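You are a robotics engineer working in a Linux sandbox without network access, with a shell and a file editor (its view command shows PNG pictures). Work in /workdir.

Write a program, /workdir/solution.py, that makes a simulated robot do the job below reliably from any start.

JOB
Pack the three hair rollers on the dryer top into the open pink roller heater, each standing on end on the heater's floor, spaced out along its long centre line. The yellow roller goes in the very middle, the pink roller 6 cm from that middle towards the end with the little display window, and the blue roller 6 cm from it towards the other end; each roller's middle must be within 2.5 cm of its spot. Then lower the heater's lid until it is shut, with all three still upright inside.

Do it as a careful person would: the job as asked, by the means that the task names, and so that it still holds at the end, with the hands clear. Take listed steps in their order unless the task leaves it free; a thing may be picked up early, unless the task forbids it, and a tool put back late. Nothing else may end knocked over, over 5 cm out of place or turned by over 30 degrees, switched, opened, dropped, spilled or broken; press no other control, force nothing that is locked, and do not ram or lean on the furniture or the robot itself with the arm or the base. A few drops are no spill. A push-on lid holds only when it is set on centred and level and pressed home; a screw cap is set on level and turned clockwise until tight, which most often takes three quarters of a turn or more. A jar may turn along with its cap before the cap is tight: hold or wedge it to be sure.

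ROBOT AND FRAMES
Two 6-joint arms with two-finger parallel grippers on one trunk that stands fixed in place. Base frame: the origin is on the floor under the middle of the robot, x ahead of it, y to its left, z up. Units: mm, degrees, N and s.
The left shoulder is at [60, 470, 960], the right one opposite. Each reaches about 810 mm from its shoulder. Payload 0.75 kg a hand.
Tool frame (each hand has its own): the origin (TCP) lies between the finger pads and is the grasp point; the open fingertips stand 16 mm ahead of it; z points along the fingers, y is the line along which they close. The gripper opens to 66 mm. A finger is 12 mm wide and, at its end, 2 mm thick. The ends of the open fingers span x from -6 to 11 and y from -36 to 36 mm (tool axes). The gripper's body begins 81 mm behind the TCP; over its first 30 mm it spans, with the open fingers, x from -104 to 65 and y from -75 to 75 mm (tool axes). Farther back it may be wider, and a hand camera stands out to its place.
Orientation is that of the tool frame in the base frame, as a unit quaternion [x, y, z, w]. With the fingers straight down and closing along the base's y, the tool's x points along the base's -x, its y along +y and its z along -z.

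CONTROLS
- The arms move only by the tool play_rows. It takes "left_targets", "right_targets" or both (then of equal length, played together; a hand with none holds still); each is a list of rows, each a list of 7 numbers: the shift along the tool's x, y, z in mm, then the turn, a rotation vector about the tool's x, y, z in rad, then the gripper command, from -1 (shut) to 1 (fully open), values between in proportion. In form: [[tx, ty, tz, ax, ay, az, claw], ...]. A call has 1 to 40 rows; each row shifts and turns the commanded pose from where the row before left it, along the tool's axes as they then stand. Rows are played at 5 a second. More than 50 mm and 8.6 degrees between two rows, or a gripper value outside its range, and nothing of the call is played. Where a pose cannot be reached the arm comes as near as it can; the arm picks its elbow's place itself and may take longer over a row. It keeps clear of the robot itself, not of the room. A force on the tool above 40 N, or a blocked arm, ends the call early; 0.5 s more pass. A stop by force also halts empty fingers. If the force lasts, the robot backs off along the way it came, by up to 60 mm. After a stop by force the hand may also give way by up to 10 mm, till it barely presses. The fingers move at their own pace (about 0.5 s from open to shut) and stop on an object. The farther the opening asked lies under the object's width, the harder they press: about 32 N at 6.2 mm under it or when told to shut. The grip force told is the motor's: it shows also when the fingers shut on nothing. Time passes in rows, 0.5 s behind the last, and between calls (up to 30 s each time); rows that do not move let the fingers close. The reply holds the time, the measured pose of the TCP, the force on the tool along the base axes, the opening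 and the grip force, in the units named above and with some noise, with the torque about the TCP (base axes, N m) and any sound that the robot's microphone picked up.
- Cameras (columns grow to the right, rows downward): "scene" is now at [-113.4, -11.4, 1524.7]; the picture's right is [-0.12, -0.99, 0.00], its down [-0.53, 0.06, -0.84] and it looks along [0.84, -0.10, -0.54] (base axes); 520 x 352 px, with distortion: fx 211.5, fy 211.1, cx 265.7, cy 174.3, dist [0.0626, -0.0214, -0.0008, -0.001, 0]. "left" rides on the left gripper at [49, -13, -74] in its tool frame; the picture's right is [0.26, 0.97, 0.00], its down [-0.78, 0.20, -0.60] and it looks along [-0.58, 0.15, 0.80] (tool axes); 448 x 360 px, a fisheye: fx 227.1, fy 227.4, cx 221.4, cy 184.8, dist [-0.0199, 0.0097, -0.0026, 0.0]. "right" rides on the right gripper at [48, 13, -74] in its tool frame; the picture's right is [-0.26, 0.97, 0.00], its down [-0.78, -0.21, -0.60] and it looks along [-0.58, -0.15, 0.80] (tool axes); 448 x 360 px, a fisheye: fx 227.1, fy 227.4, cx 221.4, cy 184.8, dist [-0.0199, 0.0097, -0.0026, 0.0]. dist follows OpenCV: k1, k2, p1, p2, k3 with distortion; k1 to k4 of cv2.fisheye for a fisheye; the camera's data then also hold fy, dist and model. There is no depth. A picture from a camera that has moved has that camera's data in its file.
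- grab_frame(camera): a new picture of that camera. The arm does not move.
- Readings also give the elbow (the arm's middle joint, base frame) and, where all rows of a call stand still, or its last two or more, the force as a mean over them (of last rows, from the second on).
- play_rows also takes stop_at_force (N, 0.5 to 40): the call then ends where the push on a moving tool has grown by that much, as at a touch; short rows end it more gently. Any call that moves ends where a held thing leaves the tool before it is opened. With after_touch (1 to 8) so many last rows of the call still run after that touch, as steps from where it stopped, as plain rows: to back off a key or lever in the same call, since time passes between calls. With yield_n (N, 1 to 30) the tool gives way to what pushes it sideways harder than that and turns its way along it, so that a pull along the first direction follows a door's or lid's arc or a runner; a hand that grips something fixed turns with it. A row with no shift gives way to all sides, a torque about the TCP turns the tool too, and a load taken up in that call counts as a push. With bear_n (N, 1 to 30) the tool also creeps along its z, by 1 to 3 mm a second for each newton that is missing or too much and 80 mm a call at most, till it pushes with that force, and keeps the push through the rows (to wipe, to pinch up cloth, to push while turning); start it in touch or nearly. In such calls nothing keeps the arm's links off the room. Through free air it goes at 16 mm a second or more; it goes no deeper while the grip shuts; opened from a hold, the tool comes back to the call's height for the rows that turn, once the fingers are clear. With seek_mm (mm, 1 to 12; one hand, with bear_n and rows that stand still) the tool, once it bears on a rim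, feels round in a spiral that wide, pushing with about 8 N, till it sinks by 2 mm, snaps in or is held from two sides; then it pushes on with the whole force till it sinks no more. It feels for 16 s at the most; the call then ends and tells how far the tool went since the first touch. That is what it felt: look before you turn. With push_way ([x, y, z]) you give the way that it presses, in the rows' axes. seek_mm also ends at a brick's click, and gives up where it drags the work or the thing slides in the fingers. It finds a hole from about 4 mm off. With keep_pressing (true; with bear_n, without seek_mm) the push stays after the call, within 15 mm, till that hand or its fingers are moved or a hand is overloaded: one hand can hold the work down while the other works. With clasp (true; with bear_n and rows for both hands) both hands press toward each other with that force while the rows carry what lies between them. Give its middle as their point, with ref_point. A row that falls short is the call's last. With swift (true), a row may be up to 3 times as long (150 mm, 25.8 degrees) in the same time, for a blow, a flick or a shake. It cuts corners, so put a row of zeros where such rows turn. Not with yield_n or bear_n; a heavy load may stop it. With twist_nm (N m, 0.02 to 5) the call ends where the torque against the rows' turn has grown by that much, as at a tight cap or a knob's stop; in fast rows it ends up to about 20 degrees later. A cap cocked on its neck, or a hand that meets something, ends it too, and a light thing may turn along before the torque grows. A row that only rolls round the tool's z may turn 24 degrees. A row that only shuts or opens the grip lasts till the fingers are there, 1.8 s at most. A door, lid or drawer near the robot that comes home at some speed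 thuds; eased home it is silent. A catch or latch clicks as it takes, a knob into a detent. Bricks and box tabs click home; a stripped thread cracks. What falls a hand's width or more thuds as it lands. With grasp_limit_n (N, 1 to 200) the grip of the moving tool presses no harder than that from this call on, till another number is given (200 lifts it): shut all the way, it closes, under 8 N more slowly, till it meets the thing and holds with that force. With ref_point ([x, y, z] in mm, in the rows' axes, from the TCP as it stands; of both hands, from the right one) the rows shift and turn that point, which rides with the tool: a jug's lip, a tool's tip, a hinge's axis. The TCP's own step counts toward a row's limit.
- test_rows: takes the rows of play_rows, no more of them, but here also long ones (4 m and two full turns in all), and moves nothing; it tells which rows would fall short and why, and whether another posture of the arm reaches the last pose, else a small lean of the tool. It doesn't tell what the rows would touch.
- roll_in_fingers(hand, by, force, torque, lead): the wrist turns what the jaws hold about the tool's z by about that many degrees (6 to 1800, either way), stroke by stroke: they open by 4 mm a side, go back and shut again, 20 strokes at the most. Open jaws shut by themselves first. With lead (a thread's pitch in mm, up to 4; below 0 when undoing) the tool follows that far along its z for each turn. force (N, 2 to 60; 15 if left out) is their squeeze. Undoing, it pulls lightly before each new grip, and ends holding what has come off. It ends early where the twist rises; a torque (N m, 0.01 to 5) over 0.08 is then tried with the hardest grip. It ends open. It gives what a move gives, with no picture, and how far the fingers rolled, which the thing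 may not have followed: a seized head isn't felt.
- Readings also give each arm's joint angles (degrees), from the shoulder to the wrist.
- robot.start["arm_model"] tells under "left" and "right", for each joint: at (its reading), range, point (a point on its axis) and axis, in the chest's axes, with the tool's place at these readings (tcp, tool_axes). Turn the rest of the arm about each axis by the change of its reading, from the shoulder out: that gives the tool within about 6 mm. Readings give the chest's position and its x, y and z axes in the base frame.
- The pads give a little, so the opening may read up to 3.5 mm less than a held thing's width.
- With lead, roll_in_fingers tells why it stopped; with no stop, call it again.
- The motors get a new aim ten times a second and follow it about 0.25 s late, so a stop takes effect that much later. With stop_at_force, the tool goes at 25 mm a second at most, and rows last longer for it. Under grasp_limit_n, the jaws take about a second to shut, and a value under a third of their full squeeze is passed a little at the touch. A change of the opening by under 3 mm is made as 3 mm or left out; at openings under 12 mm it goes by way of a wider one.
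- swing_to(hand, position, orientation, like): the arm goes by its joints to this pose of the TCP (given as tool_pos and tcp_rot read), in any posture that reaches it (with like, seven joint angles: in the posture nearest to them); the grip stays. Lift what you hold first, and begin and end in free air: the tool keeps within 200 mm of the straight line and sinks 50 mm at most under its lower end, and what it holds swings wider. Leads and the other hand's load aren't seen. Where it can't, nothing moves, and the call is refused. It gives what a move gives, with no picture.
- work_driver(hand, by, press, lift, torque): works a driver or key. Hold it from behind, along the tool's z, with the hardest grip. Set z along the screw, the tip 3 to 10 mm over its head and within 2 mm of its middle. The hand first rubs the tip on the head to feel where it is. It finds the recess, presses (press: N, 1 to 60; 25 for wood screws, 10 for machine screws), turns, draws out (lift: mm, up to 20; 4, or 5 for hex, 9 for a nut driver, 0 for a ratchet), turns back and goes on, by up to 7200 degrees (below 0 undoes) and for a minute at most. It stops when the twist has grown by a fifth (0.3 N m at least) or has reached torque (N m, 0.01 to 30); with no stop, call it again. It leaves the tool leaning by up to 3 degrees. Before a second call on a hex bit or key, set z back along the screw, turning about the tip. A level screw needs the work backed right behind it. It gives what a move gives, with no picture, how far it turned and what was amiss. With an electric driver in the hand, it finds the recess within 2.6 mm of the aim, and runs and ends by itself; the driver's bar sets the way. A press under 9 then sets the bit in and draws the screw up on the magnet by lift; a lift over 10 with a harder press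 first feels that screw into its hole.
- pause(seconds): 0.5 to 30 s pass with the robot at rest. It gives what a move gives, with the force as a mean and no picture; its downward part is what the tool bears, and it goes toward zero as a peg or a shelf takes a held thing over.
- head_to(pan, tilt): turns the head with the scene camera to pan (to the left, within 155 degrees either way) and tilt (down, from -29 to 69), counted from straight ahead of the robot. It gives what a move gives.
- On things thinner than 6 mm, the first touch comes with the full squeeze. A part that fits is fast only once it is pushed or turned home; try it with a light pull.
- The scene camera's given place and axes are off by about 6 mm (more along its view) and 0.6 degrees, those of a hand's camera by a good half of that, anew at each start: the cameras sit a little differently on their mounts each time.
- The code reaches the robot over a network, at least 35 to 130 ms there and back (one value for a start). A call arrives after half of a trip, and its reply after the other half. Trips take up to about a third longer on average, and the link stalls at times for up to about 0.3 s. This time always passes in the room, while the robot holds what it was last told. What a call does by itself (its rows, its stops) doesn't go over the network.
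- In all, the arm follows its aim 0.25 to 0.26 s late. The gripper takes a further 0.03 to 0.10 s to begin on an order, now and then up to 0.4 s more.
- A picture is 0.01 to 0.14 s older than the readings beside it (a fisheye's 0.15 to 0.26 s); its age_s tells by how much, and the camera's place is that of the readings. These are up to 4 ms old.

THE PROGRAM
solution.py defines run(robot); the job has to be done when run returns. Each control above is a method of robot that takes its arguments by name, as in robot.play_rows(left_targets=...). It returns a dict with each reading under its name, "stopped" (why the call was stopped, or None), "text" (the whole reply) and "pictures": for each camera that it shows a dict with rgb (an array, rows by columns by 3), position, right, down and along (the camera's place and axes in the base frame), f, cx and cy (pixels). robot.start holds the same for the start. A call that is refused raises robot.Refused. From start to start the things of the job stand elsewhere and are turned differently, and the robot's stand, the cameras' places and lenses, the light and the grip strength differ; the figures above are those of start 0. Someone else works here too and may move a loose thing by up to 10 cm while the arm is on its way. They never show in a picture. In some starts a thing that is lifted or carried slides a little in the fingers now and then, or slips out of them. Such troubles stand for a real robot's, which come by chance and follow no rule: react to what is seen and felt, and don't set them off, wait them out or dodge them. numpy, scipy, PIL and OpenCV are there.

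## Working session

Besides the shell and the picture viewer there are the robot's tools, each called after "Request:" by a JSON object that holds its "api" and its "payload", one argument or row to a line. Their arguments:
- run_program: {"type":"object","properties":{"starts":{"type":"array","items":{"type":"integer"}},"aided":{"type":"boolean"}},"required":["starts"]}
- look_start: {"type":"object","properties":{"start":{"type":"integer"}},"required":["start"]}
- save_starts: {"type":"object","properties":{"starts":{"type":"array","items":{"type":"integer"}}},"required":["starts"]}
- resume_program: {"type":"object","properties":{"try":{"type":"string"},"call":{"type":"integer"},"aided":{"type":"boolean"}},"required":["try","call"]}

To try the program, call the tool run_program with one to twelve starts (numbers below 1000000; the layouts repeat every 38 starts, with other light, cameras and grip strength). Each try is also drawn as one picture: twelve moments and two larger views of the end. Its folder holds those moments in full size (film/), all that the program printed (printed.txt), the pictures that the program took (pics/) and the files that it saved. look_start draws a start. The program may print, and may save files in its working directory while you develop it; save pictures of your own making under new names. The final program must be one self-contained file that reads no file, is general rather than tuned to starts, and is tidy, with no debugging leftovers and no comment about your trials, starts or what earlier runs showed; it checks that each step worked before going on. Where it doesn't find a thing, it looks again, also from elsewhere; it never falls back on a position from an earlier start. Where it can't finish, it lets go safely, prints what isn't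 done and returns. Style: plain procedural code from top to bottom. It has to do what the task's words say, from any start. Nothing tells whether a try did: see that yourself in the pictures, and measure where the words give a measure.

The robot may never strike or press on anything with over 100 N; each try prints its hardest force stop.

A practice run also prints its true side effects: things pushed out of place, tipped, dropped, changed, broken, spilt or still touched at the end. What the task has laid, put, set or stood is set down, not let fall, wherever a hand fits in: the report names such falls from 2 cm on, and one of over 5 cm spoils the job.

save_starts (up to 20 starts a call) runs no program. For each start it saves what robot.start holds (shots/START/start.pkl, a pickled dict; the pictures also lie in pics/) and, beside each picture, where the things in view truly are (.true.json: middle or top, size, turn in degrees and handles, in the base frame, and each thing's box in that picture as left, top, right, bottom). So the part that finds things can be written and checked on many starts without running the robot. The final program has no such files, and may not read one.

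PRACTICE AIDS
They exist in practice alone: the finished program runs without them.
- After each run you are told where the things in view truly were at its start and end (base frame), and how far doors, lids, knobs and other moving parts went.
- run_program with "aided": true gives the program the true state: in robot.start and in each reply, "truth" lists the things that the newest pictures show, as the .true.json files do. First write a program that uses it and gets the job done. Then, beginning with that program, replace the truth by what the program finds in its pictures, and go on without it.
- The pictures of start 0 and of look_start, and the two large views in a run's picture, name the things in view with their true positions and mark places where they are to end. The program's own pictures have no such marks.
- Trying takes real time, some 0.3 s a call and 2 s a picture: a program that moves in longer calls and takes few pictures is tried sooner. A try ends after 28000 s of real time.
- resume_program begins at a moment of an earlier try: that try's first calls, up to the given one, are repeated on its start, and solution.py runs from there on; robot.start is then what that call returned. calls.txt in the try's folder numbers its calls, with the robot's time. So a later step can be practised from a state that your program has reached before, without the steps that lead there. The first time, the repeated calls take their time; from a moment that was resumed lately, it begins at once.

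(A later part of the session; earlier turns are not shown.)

Request:
{"api": "run_program", "payload": {
  "starts": [136,137,4001,4013,4022,50007,50018,50029,612345,612356,870001,999983]
}}

```text
start 136: the program ran to its end; ended at 322 s after 116 calls; force stops 0; side effects: none; picture: runs/029_start136/film.png
truly, at the start (base frame, mm): hair roller middle [497.0, 212.0, 945.0], turned 112.0 degrees; hair roller middle [680.0, -91.0, 945.0], turned 102.0 degrees; hair roller middle [557.0, -115.0, 945.0], turned -45.0 degrees; roller heater lid middle [556.0, 40.0, 1067.0], turned to 100.0 degrees (shut 0.0, open 100.0); lip balm middle [600.0, 220.0, 948.0], turned -90.0 degrees
truly, at the end (base frame, mm): hair roller middle [490.0, 92.0, 961.0], turned 149.0 degrees; roller heater top [490.0, 40.0, 931.0], turned -90.0 degrees; hair roller middle [496.0, 35.0, 961.0], turned 7.0 degrees; hair roller middle [491.0, -8.0, 961.0], turned -77.0 degrees; roller heater lid middle [486.0, 40.0, 1010.0], turned to -0.0 degrees (shut 0.0, open 100.0); roller heater start button middle [414.0, -35.0, 955.0], slid to -0.0 (shut 0.0, open 3.0); lip balm middle [600.0, 220.0, 948.0], turned -90.0 degrees
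truly, parts that move: roller heater lid turns from 0 (shut) to 100 (open) degrees: 100 at the start, -0 to 100 on the way, -0 at the end; roller heater start button slides from 0 (shut) to 3 (open) mm: -0 at the start, -0 to -0 on the way, -0 at the end; dryer cycle dial turns from 0 (shut) to 240 (open) degrees: 0 at the start, 0 to 0 on the way, 0 at the end; dryer heat dial turns from 0 (shut) to 110 (open) degrees: 110 at the start, 110 to 110 on the way, 110 at the end; dryer lint screen slides from 0 (shut) to 200 (open) mm: -0 at the start, -0 to -0 on the way, -0 at the end; dryer start button slides from 0 (shut) to 3 (open) mm: -0 at the start, -0 to -0 on the way, -0 at the end; dryer door turns from 0 (shut) to 88 (open) degrees: -0 at the start, -0 to -0 on the way, -0 at the end
The pink roller stands 8 mm from its spot.
The blue roller stands 12 mm from its spot.
The yellow roller stands 7 mm from its spot.
The lid is shut.

start 137: the program ran to its end; ended at 386 s after 144 calls; force stops 0; side effects: none; picture: runs/029_start137/film.png
truly, at the start (base frame, mm): hair roller middle [601.0, 144.0, 945.0], turned 10.0 degrees; hair roller middle [628.0, -100.0, 945.0], turned 26.0 degrees; hair roller middle [527.0, -138.0, 945.0], turned 105.0 degrees; roller heater lid middle [556.0, 40.0, 1067.0], turned to 100.0 degrees (shut 0.0, open 100.0); lip balm middle [600.0, 220.0, 948.0], turned -90.0 degrees
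truly, at the end (base frame, mm): hair roller middle [490.0, 92.0, 961.0], turned 90.0 degrees; roller heater top [490.0, 40.0, 931.0], turned -90.0 degrees; hair roller middle [490.0, 38.0, 961.0], turned 99.0 degrees; hair roller middle [492.0, -11.0, 961.0], turned 163.0 degrees; roller heater lid middle [486.0, 40.0, 1010.0], turned to -0.0 degrees (shut 0.0, open 100.0); lip balm middle [600.0, 220.0, 948.0], turned -90.0 degrees
truly, parts that move: roller heater lid turns from 0 (shut) to 100 (open) degrees: 100 at the start, -0 to 100 on the way, -0 at the end; roller heater start button slides from 0 (shut) to 3 (open) mm: -0 at the start, -0 to -0 on the way, -0 at the end; dryer lint screen slides from 0 (shut) to 200 (open) mm: -0 at the start, -0 to -0 on the way, -0 at the end; dryer heat dial turns from 0 (shut) to 110 (open) degrees: 110 at the start, 110 to 110 on the way, 110 at the end; dryer start button slides from 0 (shut) to 3 (open) mm: -0 at the start, -0 to -0 on the way, -0 at the end; dryer cycle dial turns from 0 (shut) to 240 (open) degrees: 0 at the start, 0 to 0 on the way, 0 at the end; washer start button slides from 0 (shut) to 3 (open) mm: -0 at the start, -0 to -0 on the way, -0 at the end; dryer door turns from 0 (shut) to 88 (open) degrees: -0 at the start, -0 to -0 on the way, -0 at the end
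The pink roller stands 8 mm from its spot.
The blue roller stands 8 mm from its spot.
The yellow roller stands 2 mm from its spot.
The lid is shut.

start 4001: the program ran to its end; ended at 366 s after 141 calls; force stops 0; side effects: none; picture: runs/029_start4001/film.png
truly, at the start (base frame, mm): hair roller middle [472.0, 173.0, 945.0], turned 170.0 degrees; hair roller middle [572.0, -126.0, 945.0], turned -79.0 degrees; hair roller middle [397.0, -106.0, 945.0], turned -86.0 degrees; roller heater lid middle [556.0, 40.0, 1067.0], turned to 100.0 degrees (shut 0.0, open 100.0); lip balm middle [600.0, 220.0, 948.0], turned -90.0 degrees
truly, at the end (base frame, mm): roller heater lid middle [486.0, 40.0, 1010.0], turned to -0.0 degrees (shut 0.0, open 100.0); roller heater start button middle [414.0, -35.0, 955.0], slid to -0.0 (shut 0.0, open 3.0); lip balm middle [600.0, 220.0, 948.0], turned -90.0 degrees
truly, parts that move: roller heater lid turns from 0 (shut) to 100 (open) degrees: 100 at the start, -0 to 100 on the way, -0 at the end; roller heater start button slides from 0 (shut) to 3 (open) mm: -0 at the start, -0 to -0 on the way, -0 at the end; dryer cycle dial turns from 0 (shut) to 240 (open) degrees: 0 at the start, 0 to 0 on the way, 0 at the end; dryer heat dial turns from 0 (shut) to 110 (open) degrees: 110 at the start, 110 to 110 on the way, 110 at the end; dryer lint screen slides from 0 (shut) to 200 (open) mm: -0 at the start, -0 to -0 on the way, -0 at the end; dryer door turns from 0 (shut) to 88 (open) degrees: -0 at the start, -0 to -0 on the way, -0 at the end; dryer start button slides from 0 (shut) to 3 (open) mm: -0 at the start, -0 to -0 on the way, -0 at the end; washer start button slides from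 0 (shut) to 3 (open) mm: -0 at the start, -0 to -0 on the way, -0 at the end
The pink roller stands 2 mm from its spot.
The blue roller stands 11 mm from its spot.
The yellow roller stands 6 mm from its spot.
The lid is shut.

start 4013: the program ran to its end; ended at 397 s after 149 calls; force stops 0; side effects: none; picture: runs/029_start4013/film.png
truly, at the start (base frame, mm): hair roller middle [601.0, 144.0, 945.0], turned 10.0 degrees; hair roller middle [628.0, -100.0, 945.0], turned 26.0 degrees; hair roller middle [527.0, -138.0, 945.0], turned 105.0 degrees; roller heater lid middle [556.0, 40.0, 1067.0], turned to 100.0 degrees (shut 0.0, open 100.0); lip balm middle [600.0, 220.0, 948.0], turned -90.0 degrees
truly, at the end (base frame, mm): hair roller middle [495.0, 91.0, 961.0], turned 87.0 degrees; roller heater top [490.0, 40.0, 931.0], turned -90.0 degrees; hair roller middle [491.0, 35.0, 961.0], turned 103.0 degrees; hair roller middle [498.0, -15.0, 961.0], turned 153.0 degrees; roller heater lid middle [486.0, 40.0, 1010.0], turned to -0.0 degrees (shut 0.0, open 100.0); lip balm middle [600.0, 220.0, 948.0], turned -90.0 degrees
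truly, parts that move: roller heater lid turns from 0 (shut) to 100 (open) degrees: 100 at the start, -0 to 100 on the way, -0 at the end; roller heater start button slides from 0 (shut) to 3 (open) mm: -0 at the start, -0 to -0 on the way, -0 at the end; dryer lint screen slides from 0 (shut) to 200 (open) mm: -0 at the start, -0 to -0 on the way, -0 at the end; dryer heat dial turns from 0 (shut) to 110 (open) degrees: 110 at the start, 110 to 110 on the way, 110 at the end; dryer start button slides from 0 (shut) to 3 (open) mm: -0 at the start, -0 to -0 on the way, -0 at the end; dryer cycle dial turns from 0 (shut) to 240 (open) degrees: 0 at the start, 0 to 0 on the way, 0 at the end; washer start button slides from 0 (shut) to 3 (open) mm: -0 at the start, -0 to -0 on the way, -0 at the end; dryer door turns from 0 (shut) to 88 (open) degrees: -0 at the start, -0 to -0 on the way, -0 at the end
The pink roller stands 9 mm from its spot.
The blue roller stands 9 mm from its spot.
The yellow roller stands 4 mm from its spot.
The lid is shut.

start 4022: the program ran to its end; ended at 290 s after 117 calls; force stops 1, the hardest at 40 N; side effects: none; picture: runs/029_start4022/film.png
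truly, at the start (base frame, mm): hair roller middle [447.0, 50.0, 945.0], turned 76.0 degrees; hair roller middle [647.0, -162.0, 945.0], turned -96.0 degrees; hair roller middle [449.0, -308.0, 945.0], turned 90.0 degrees; roller heater lid middle [606.0, -110.0, 1067.0], turned to 100.0 degrees (shut 0.0, open 100.0); roller heater start button middle [464.0, -185.0, 955.0], slid to -0.0 (shut 0.0, open 3.0); washer lid middle [620.0, 602.0, 910.0], turned to -0.0 degrees (shut 0.0, open 100.0)
truly, at the end (base frame, mm): hair roller middle [546.0, -57.0, 961.0], turned 52.0 degrees; roller heater lid middle [537.0, -110.0, 1010.0], turned to -0.0 degrees (shut 0.0, open 100.0); roller heater start button middle [464.0, -185.0, 955.0], slid to -0.0 (shut 0.0, open 3.0); washer lid middle [620.0, 602.0, 910.0], turned to -0.0 degrees (shut 0.0, open 100.0)
truly, parts that move: roller heater lid turns from 0 (shut) to 100 (open) degrees: 100 at the start, -0 to 100 on the way, -0 at the end; roller heater start button slides from 0 (shut) to 3 (open) mm: -0 at the start, -0 to -0 on the way, -0 at the end; washer lid turns from 0 (shut) to 100 (open) degrees: -0 at the start, -0 to -0 on the way, -0 at the end; dryer lint screen slides from 0 (shut) to 200 (open) mm: -0 at the start, -0 to -0 on the way, -0 at the end; dryer heat dial turns from 0 (shut) to 110 (open) degrees: 110 at the start, 110 to 110 on the way, 110 at the end; dryer start button slides from 0 (shut) to 3 (open) mm: -0 at the start, -0 to -0 on the way, -0 at the end; dryer cycle dial turns from 0 (shut) to 240 (open) degrees: 0 at the start, 0 to 0 on the way, 0 at the end
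The pink roller stands 9 mm from its spot.
The blue roller stands 10 mm from its spot.
The yellow roller stands 6 mm from its spot.
The lid is shut.

start 50007: the program ran to its end; ended at 251 s after 95 calls; force stops 0; side effects: none; picture: runs/029_start50007/film.png
truly, at the start (base frame, mm): hair roller middle [380.0, 130.0, 945.0], turned 44.0 degrees; hair roller middle [608.0, -159.0, 945.0], turned -16.0 degrees; hair roller middle [439.0, -156.0, 945.0], turned -89.0 degrees; roller heater lid middle [556.0, -10.0, 1067.0], turned to 100.0 degrees (shut 0.0, open 100.0); washer lid middle [570.0, 702.0, 910.0], turned to -0.0 degrees (shut 0.0, open 100.0)
truly, at the end (base frame, mm): hair roller middle [491.0, 43.0, 961.0], turned 103.0 degrees; hair roller middle [490.0, -6.0, 961.0], turned -52.0 degrees; hair roller middle [489.0, -59.0, 961.0], turned -137.0 degrees; roller heater lid middle [486.0, -10.0, 1010.0], turned to -0.0 degrees (shut 0.0, open 100.0); washer lid middle [570.0, 702.0, 910.0], turned to -0.0 degrees (shut 0.0, open 100.0); roller heater start button middle [414.0, -85.0, 955.0], slid to -0.0 (shut 0.0, open 3.0)
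truly, parts that move: roller heater lid turns from 0 (shut) to 100 (open) degrees: 100 at the start, -0 to 100 on the way, -0 at the end; washer lid turns from 0 (shut) to 100 (open) degrees: -0 at the start, -0 to -0 on the way, -0 at the end; roller heater start button slides from 0 (shut) to 3 (open) mm: -0 at the start, -0 to -0 on the way, -0 at the end; dryer heat dial turns from 0 (shut) to 110 (open) degrees: 110 at the start, 110 to 110 on the way, 110 at the end; dryer cycle dial turns from 0 (shut) to 240 (open) degrees: 0 at the start, 0 to 0 on the way, 0 at the end; dryer lint screen slides from 0 (shut) to 200 (open) mm: -0 at the start, -0 to -0 on the way, -0 at the end; dryer start button slides from 0 (shut) to 3 (open) mm: -0 at the start, -0 to -0 on the way, -0 at the end
The pink roller stands 6 mm from its spot.
The blue roller stands 12 mm from its spot.
The yellow roller stands 4 mm from its spot.
The lid is shut.

start 50018: the program ran to its end; ended at 418 s after 154 calls; force stops 0; side effects: none; picture: runs/029_start50018/film.png
truly, at the start (base frame, mm): hair roller middle [506.0, 170.0, 945.0], turned 98.0 degrees; hair roller middle [639.0, -122.0, 945.0], turned -36.0 degrees; roller heater lid middle [556.0, 40.0, 1067.0], turned to 100.0 degrees (shut 0.0, open 100.0); lip balm middle [600.0, 220.0, 948.0], turned -90.0 degrees
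truly, at the end (base frame, mm): hair roller middle [493.0, 92.0, 961.0], turned -169.0 degrees; roller heater top [490.0, 40.0, 931.0], turned -90.0 degrees; hair roller middle [491.0, 36.0, 961.0], turned 55.0 degrees; hair roller middle [500.0, -13.0, 961.0], turned 128.0 degrees; roller heater lid middle [487.0, 40.0, 1010.0], turned to -0.0 degrees (shut 0.0, open 100.0); lip balm middle [600.0, 220.0, 948.0], turned -90.0 degrees; roller heater start button middle [414.0, -35.0, 955.0], slid to -0.0 (shut 0.0, open 3.0)
truly, parts that move: roller heater lid turns from 0 (shut) to 100 (open) degrees: 100 at the start, -0 to 100 on the way, -0 at the end; roller heater start button slides from 0 (shut) to 3 (open) mm: -0 at the start, -0 to -0 on the way, -0 at the end; dryer cycle dial turns from 0 (shut) to 240 (open) degrees: 0 at the start, 0 to 0 on the way, 0 at the end; dryer heat dial turns from 0 (shut) to 110 (open) degrees: 110 at the start, 110 to 110 on the way, 110 at the end; dryer lint screen slides from 0 (shut) to 200 (open) mm: -0 at the start, -0 to -0 on the way, -0 at the end; dryer start button slides from 0 (shut) to 3 (open) mm: -0 at the start, -0 to -0 on the way, -0 at the end; dryer door turns from 0 (shut) to 88 (open) degrees: -0 at the start, -0 to -0 on the way, -0 at the end
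The pink roller stands 10 mm from its spot.
The blue roller stands 10 mm from its spot.
The yellow roller stands 4 mm from its spot.
The lid is shut.

start 50029: the program ran to its end; ended at 321 s after 119 calls; force stops 0; side effects: none; picture: runs/029_start50029/film.png
truly, at the start (base frame, mm): hair roller middle [374.0, 129.0, 945.0], turned -130.0 degrees; hair roller middle [588.0, -106.0, 945.0], turned -74.0 degrees; hair roller middle [410.0, -182.0, 945.0], turned -172.0 degrees; roller heater lid middle [556.0, -10.0, 1067.0], turned to 100.0 degrees (shut 0.0, open 100.0); washer lid middle [570.0, 702.0, 910.0], turned to -0.0 degrees (shut 0.0, open 100.0); roller heater start button middle [414.0, -85.0, 955.0], slid to -0.0 (shut 0.0, open 3.0)
truly, at the end (base frame, mm): hair roller middle [497.0, 42.0, 961.0], turned -74.0 degrees; roller heater top [490.0, -10.0, 931.0], turned -90.0 degrees; hair roller middle [495.0, -9.0, 961.0], turned -67.0 degrees; roller heater lid middle [486.0, -10.0, 1010.0], turned to -0.0 degrees (shut 0.0, open 100.0); washer lid middle [570.0, 702.0, 910.0], turned to -0.0 degrees (shut 0.0, open 100.0); roller heater start button middle [414.0, -85.0, 955.0], slid to -0.0 (shut 0.0, open 3.0)
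truly, parts that move: roller heater lid turns from 0 (shut) to 100 (open) degrees: 100 at the start, -0 to 100 on the way, -0 at the end; washer lid turns from 0 (shut) to 100 (open) degrees: -0 at the start, -0 to -0 on the way, -0 at the end; roller heater start button slides from 0 (shut) to 3 (open) mm: -0 at the start, -0 to -0 on the way, -0 at the end; dryer lint screen slides from 0 (shut) to 200 (open) mm: -0 at the start, -0 to -0 on the way, -0 at the end; dryer heat dial turns from 0 (shut) to 110 (open) degrees: 110 at the start, 110 to 110 on the way, 110 at the end; dryer start button slides from 0 (shut) to 3 (open) mm: -0 at the start, -0 to -0 on the way, -0 at the end; dryer cycle dial turns from 0 (shut) to 240 (open) degrees: 0 at the start, 0 to 0 on the way, 0 at the end
The pink roller stands 11 mm from its spot.
The blue roller stands 8 mm from its spot.
The yellow roller stands 4 mm from its spot.
The lid is shut.

start 612345: the program ran to its end; ended at 216 s after 87 calls; force stops 0; side effects: none; picture: runs/029_start612345/film.png
truly, at the start (base frame, mm): hair roller middle [389.0, 35.0, 945.0], turned 24.0 degrees; hair roller middle [614.0, -278.0, 945.0], turned 169.0 degrees; hair roller middle [529.0, -264.0, 945.0], turned -158.0 degrees; roller heater lid middle [606.0, -110.0, 1067.0], turned to 100.0 degrees (shut 0.0, open 100.0); roller heater start button middle [464.0, -185.0, 955.0], slid to -0.0 (shut 0.0, open 3.0); washer lid middle [620.0, 602.0, 910.0], turned to -0.0 degrees (shut 0.0, open 100.0)
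truly, at the end (base frame, mm): hair roller middle [545.0, -53.0, 961.0], turned -5.0 degrees; roller heater lid middle [536.0, -110.0, 1010.0], turned to -0.0 degrees (shut 0.0, open 100.0); roller heater start button middle [464.0, -185.0, 955.0], slid to -0.0 (shut 0.0, open 3.0); washer lid middle [620.0, 602.0, 910.0], turned to -0.0 degrees (shut 0.0, open 100.0)
truly, parts that move: roller heater lid turns from 0 (shut) to 100 (open) degrees: 100 at the start, -0 to 100 on the way, -0 at the end; roller heater start button slides from 0 (shut) to 3 (open) mm: -0 at the start, -0 to -0 on the way, -0 at the end; washer lid turns from 0 (shut) to 100 (open) degrees: -0 at the start, -0 to -0 on the way, -0 at the end; dryer heat dial turns from 0 (shut) to 110 (open) degrees: 110 at the start, 110 to 110 on the way, 110 at the end; dryer cycle dial turns from 0 (shut) to 240 (open) degrees: 0 at the start, 0 to 0 on the way, 0 at the end; dryer lint screen slides from 0 (shut) to 200 (open) mm: -0 at the start, -0 to -0 on the way, -0 at the end; dryer start button slides from 0 (shut) to 3 (open) mm: -0 at the start, -0 to -0 on the way, -0 at the end
The pink roller stands 6 mm from its spot.
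The blue roller stands 8 mm from its spot.
The yellow roller stands 4 mm from its spot.
The lid is shut.

start 612356: the program ran to its end; ended at 318 s after 119 calls; force stops 0; side effects: none; picture: runs/029_start612356/film.png
truly, at the start (base frame, mm): hair roller middle [346.0, 164.0, 945.0], turned 155.0 degrees; hair roller middle [628.0, -69.0, 945.0], turned 160.0 degrees; hair roller middle [485.0, -103.0, 945.0], turned -4.0 degrees; roller heater lid middle [556.0, 40.0, 1067.0], turned to 100.0 degrees (shut 0.0, open 100.0); lip balm middle [600.0, 220.0, 948.0], turned -90.0 degrees
truly, at the end (base frame, mm): hair roller middle [490.0, 91.0, 961.0], turned -144.0 degrees; roller heater top [490.0, 40.0, 931.0], turned -90.0 degrees; hair roller middle [491.0, 39.0, 961.0], turned 101.0 degrees; hair roller middle [490.0, -14.0, 961.0], turned 0.0 degrees; roller heater lid middle [486.0, 40.0, 1010.0], turned to -0.0 degrees (shut 0.0, open 100.0); roller heater start button middle [414.0, -35.0, 955.0], slid to -0.0 (shut 0.0, open 3.0); lip balm middle [600.0, 220.0, 948.0], turned -90.0 degrees
truly, parts that move: roller heater lid turns from 0 (shut) to 100 (open) degrees: 100 at the start, -0 to 100 on the way, -0 at the end; roller heater start button slides from 0 (shut) to 3 (open) mm: -0 at the start, -0 to -0 on the way, -0 at the end; dryer heat dial turns from 0 (shut) to 110 (open) degrees: 110 at the start, 110 to 110 on the way, 110 at the end; dryer cycle dial turns from 0 (shut) to 240 (open) degrees: 0 at the start, 0 to 0 on the way, 0 at the end; dryer lint screen slides from 0 (shut) to 200 (open) mm: -0 at the start, -0 to -0 on the way, -0 at the end; dryer start button slides from 0 (shut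) to 3 (open) mm: -0 at the start, -0 to -0 on the way, -0 at the end; dryer door turns from 0 (shut) to 88 (open) degrees: -0 at the start, -0 to -0 on the way, -0 at the end
The pink roller stands 10 mm from its spot.
The blue roller stands 6 mm from its spot.
The yellow roller stands 2 mm from its spot.
The lid is shut.

start 870001: the program ran to its end; ended at 249 s after 96 calls; force stops 0; side effects: none; picture: runs/029_start870001/film.png
truly, at the start (base frame, mm): hair roller middle [539.0, 214.0, 945.0], turned -35.0 degrees; hair roller middle [655.0, -168.0, 945.0], turned 52.0 degrees; hair roller middle [404.0, -157.0, 945.0], turned -139.0 degrees; roller heater lid middle [556.0, -10.0, 1067.0], turned to 100.0 degrees (shut 0.0, open 100.0); washer lid middle [570.0, 702.0, 910.0], turned to -0.0 degrees (shut 0.0, open 100.0); roller heater start button middle [414.0, -85.0, 955.0], slid to -0.0 (shut 0.0, open 3.0)
truly, at the end (base frame, mm): roller heater lid middle [486.0, -10.0, 1010.0], turned to -0.0 degrees (shut 0.0, open 100.0); washer lid middle [570.0, 702.0, 910.0], turned to -0.0 degrees (shut 0.0, open 100.0); roller heater start button middle [414.0, -85.0, 955.0], slid to -0.0 (shut 0.0, open 3.0)
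truly, parts that move: roller heater lid turns from 0 (shut) to 100 (open) degrees: 100 at the start, -0 to 100 on the way, -0 at the end; washer lid turns from 0 (shut) to 100 (open) degrees: -0 at the start, -0 to -0 on the way, -0 at the end; roller heater start button slides from 0 (shut) to 3 (open) mm: -0 at the start, -0 to -0 on the way, -0 at the end; dryer cycle dial turns from 0 (shut) to 240 (open) degrees: 0 at the start, 0 to 0 on the way, 0 at the end; washer start button slides from 0 (shut) to 3 (open) mm: -0 at the start, -0 to -0 on the way, -0 at the end; dryer heat dial turns from 0 (shut) to 110 (open) degrees: 110 at the start, 110 to 110 on the way, 110 at the end; dryer lint screen slides from 0 (shut) to 200 (open) mm: -0 at the start, -0 to -0 on the way, -0 at the end; dryer start button slides from 0 (shut) to 3 (open) mm: -0 at the start, -0 to -0 on the way, -0 at the end
The pink roller stands 11 mm from its spot.
The blue roller stands 8 mm from its spot.
The yellow roller stands 2 mm from its spot.
The lid is shut.

start 999983: the program ran to its end; ended at 227 s after 93 calls; force stops 0; side effects: none; picture: runs/029_start999983/film.png
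truly, at the start (base frame, mm): hair roller middle [389.0, 35.0, 945.0], turned 24.0 degrees; hair roller middle [614.0, -278.0, 945.0], turned 169.0 degrees; hair roller middle [529.0, -264.0, 945.0], turned -158.0 degrees; roller heater lid middle [606.0, -110.0, 1067.0], turned to 100.0 degrees (shut 0.0, open 100.0); roller heater start button middle [464.0, -185.0, 955.0], slid to -0.0 (shut 0.0, open 3.0); washer lid middle [620.0, 602.0, 910.0], turned to -0.0 degrees (shut 0.0, open 100.0)
truly, at the end (base frame, mm): hair roller middle [546.0, -57.0, 961.0], turned -25.0 degrees; roller heater lid middle [536.0, -110.0, 1010.0], turned to -0.0 degrees (shut 0.0, open 100.0); roller heater start button middle [464.0, -185.0, 955.0], slid to -0.0 (shut 0.0, open 3.0); washer lid middle [620.0, 602.0, 910.0], turned to -0.0 degrees (shut 0.0, open 100.0)
truly, parts that move: roller heater lid turns from 0 (shut) to 100 (open) degrees: 100 at the start, -0 to 100 on the way, -0 at the end; roller heater start button slides from 0 (shut) to 3 (open) mm: -0 at the start, -0 to -0 on the way, -0 at the end; washer lid turns from 0 (shut) to 100 (open) degrees: -0 at the start, -0 to -0 on the way, -0 at the end; dryer heat dial turns from 0 (shut) to 110 (open) degrees: 110 at the start, 110 to 110 on the way, 110 at the end; dryer cycle dial turns from 0 (shut) to 240 (open) degrees: 0 at the start, 0 to 0 on the way, 0 at the end; dryer lint screen slides from 0 (shut) to 200 (open) mm: -0 at the start, -0 to -0 on the way, -0 at the end; dryer start button slides from 0 (shut) to 3 (open) mm: -0 at the start, -0 to -0 on the way, -0 at the end
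The pink roller stands 10 mm from its spot.
The blue roller stands 10 mm from its spot.
The yellow roller stands 2 mm from its spot.
The lid is shut.
```

```bash
cd /workdir && cat > dev/ends.py <<'EOF'
import sys,glob,cv2,numpy as np
tiles=[]
for d in sorted(glob.glob(f'runs/{sys.argv[1]}_*')):
    p=sorted(glob.glob(d+'/pics/*.png'))
    pair=[]
    for f in (p[-5],p[-1]):
        im=cv2.imread(f); im=(255*(im/255.)**0.75).astype(np.uint8); im=cv2.resize(im[10:250,90:360],(270,240)); pair.append(im)
    t=np.hstack(pair); cv2.putText(t,d.split('start')[1],(4,16),0,0.55,(0,255,255),2); tiles.append(t)
cv2.imwrite('tmp/m.png',np.vstack([np.hstack(tiles[i:i+3]) for i in range(0,len(tiles),3)]))
EOF
python3 dev/ends.py 029; grep -il "thud" runs/029_*/calls.txt runs/029_*/printed.txt; head -5 runs/029_start136/calls.txt
```

```text
1 0.0 s grab_frame
2 3.5 s play_rows
3 9.5 s play_rows
4 9.5 s grab_frame
5 14.2 s play_rows
```

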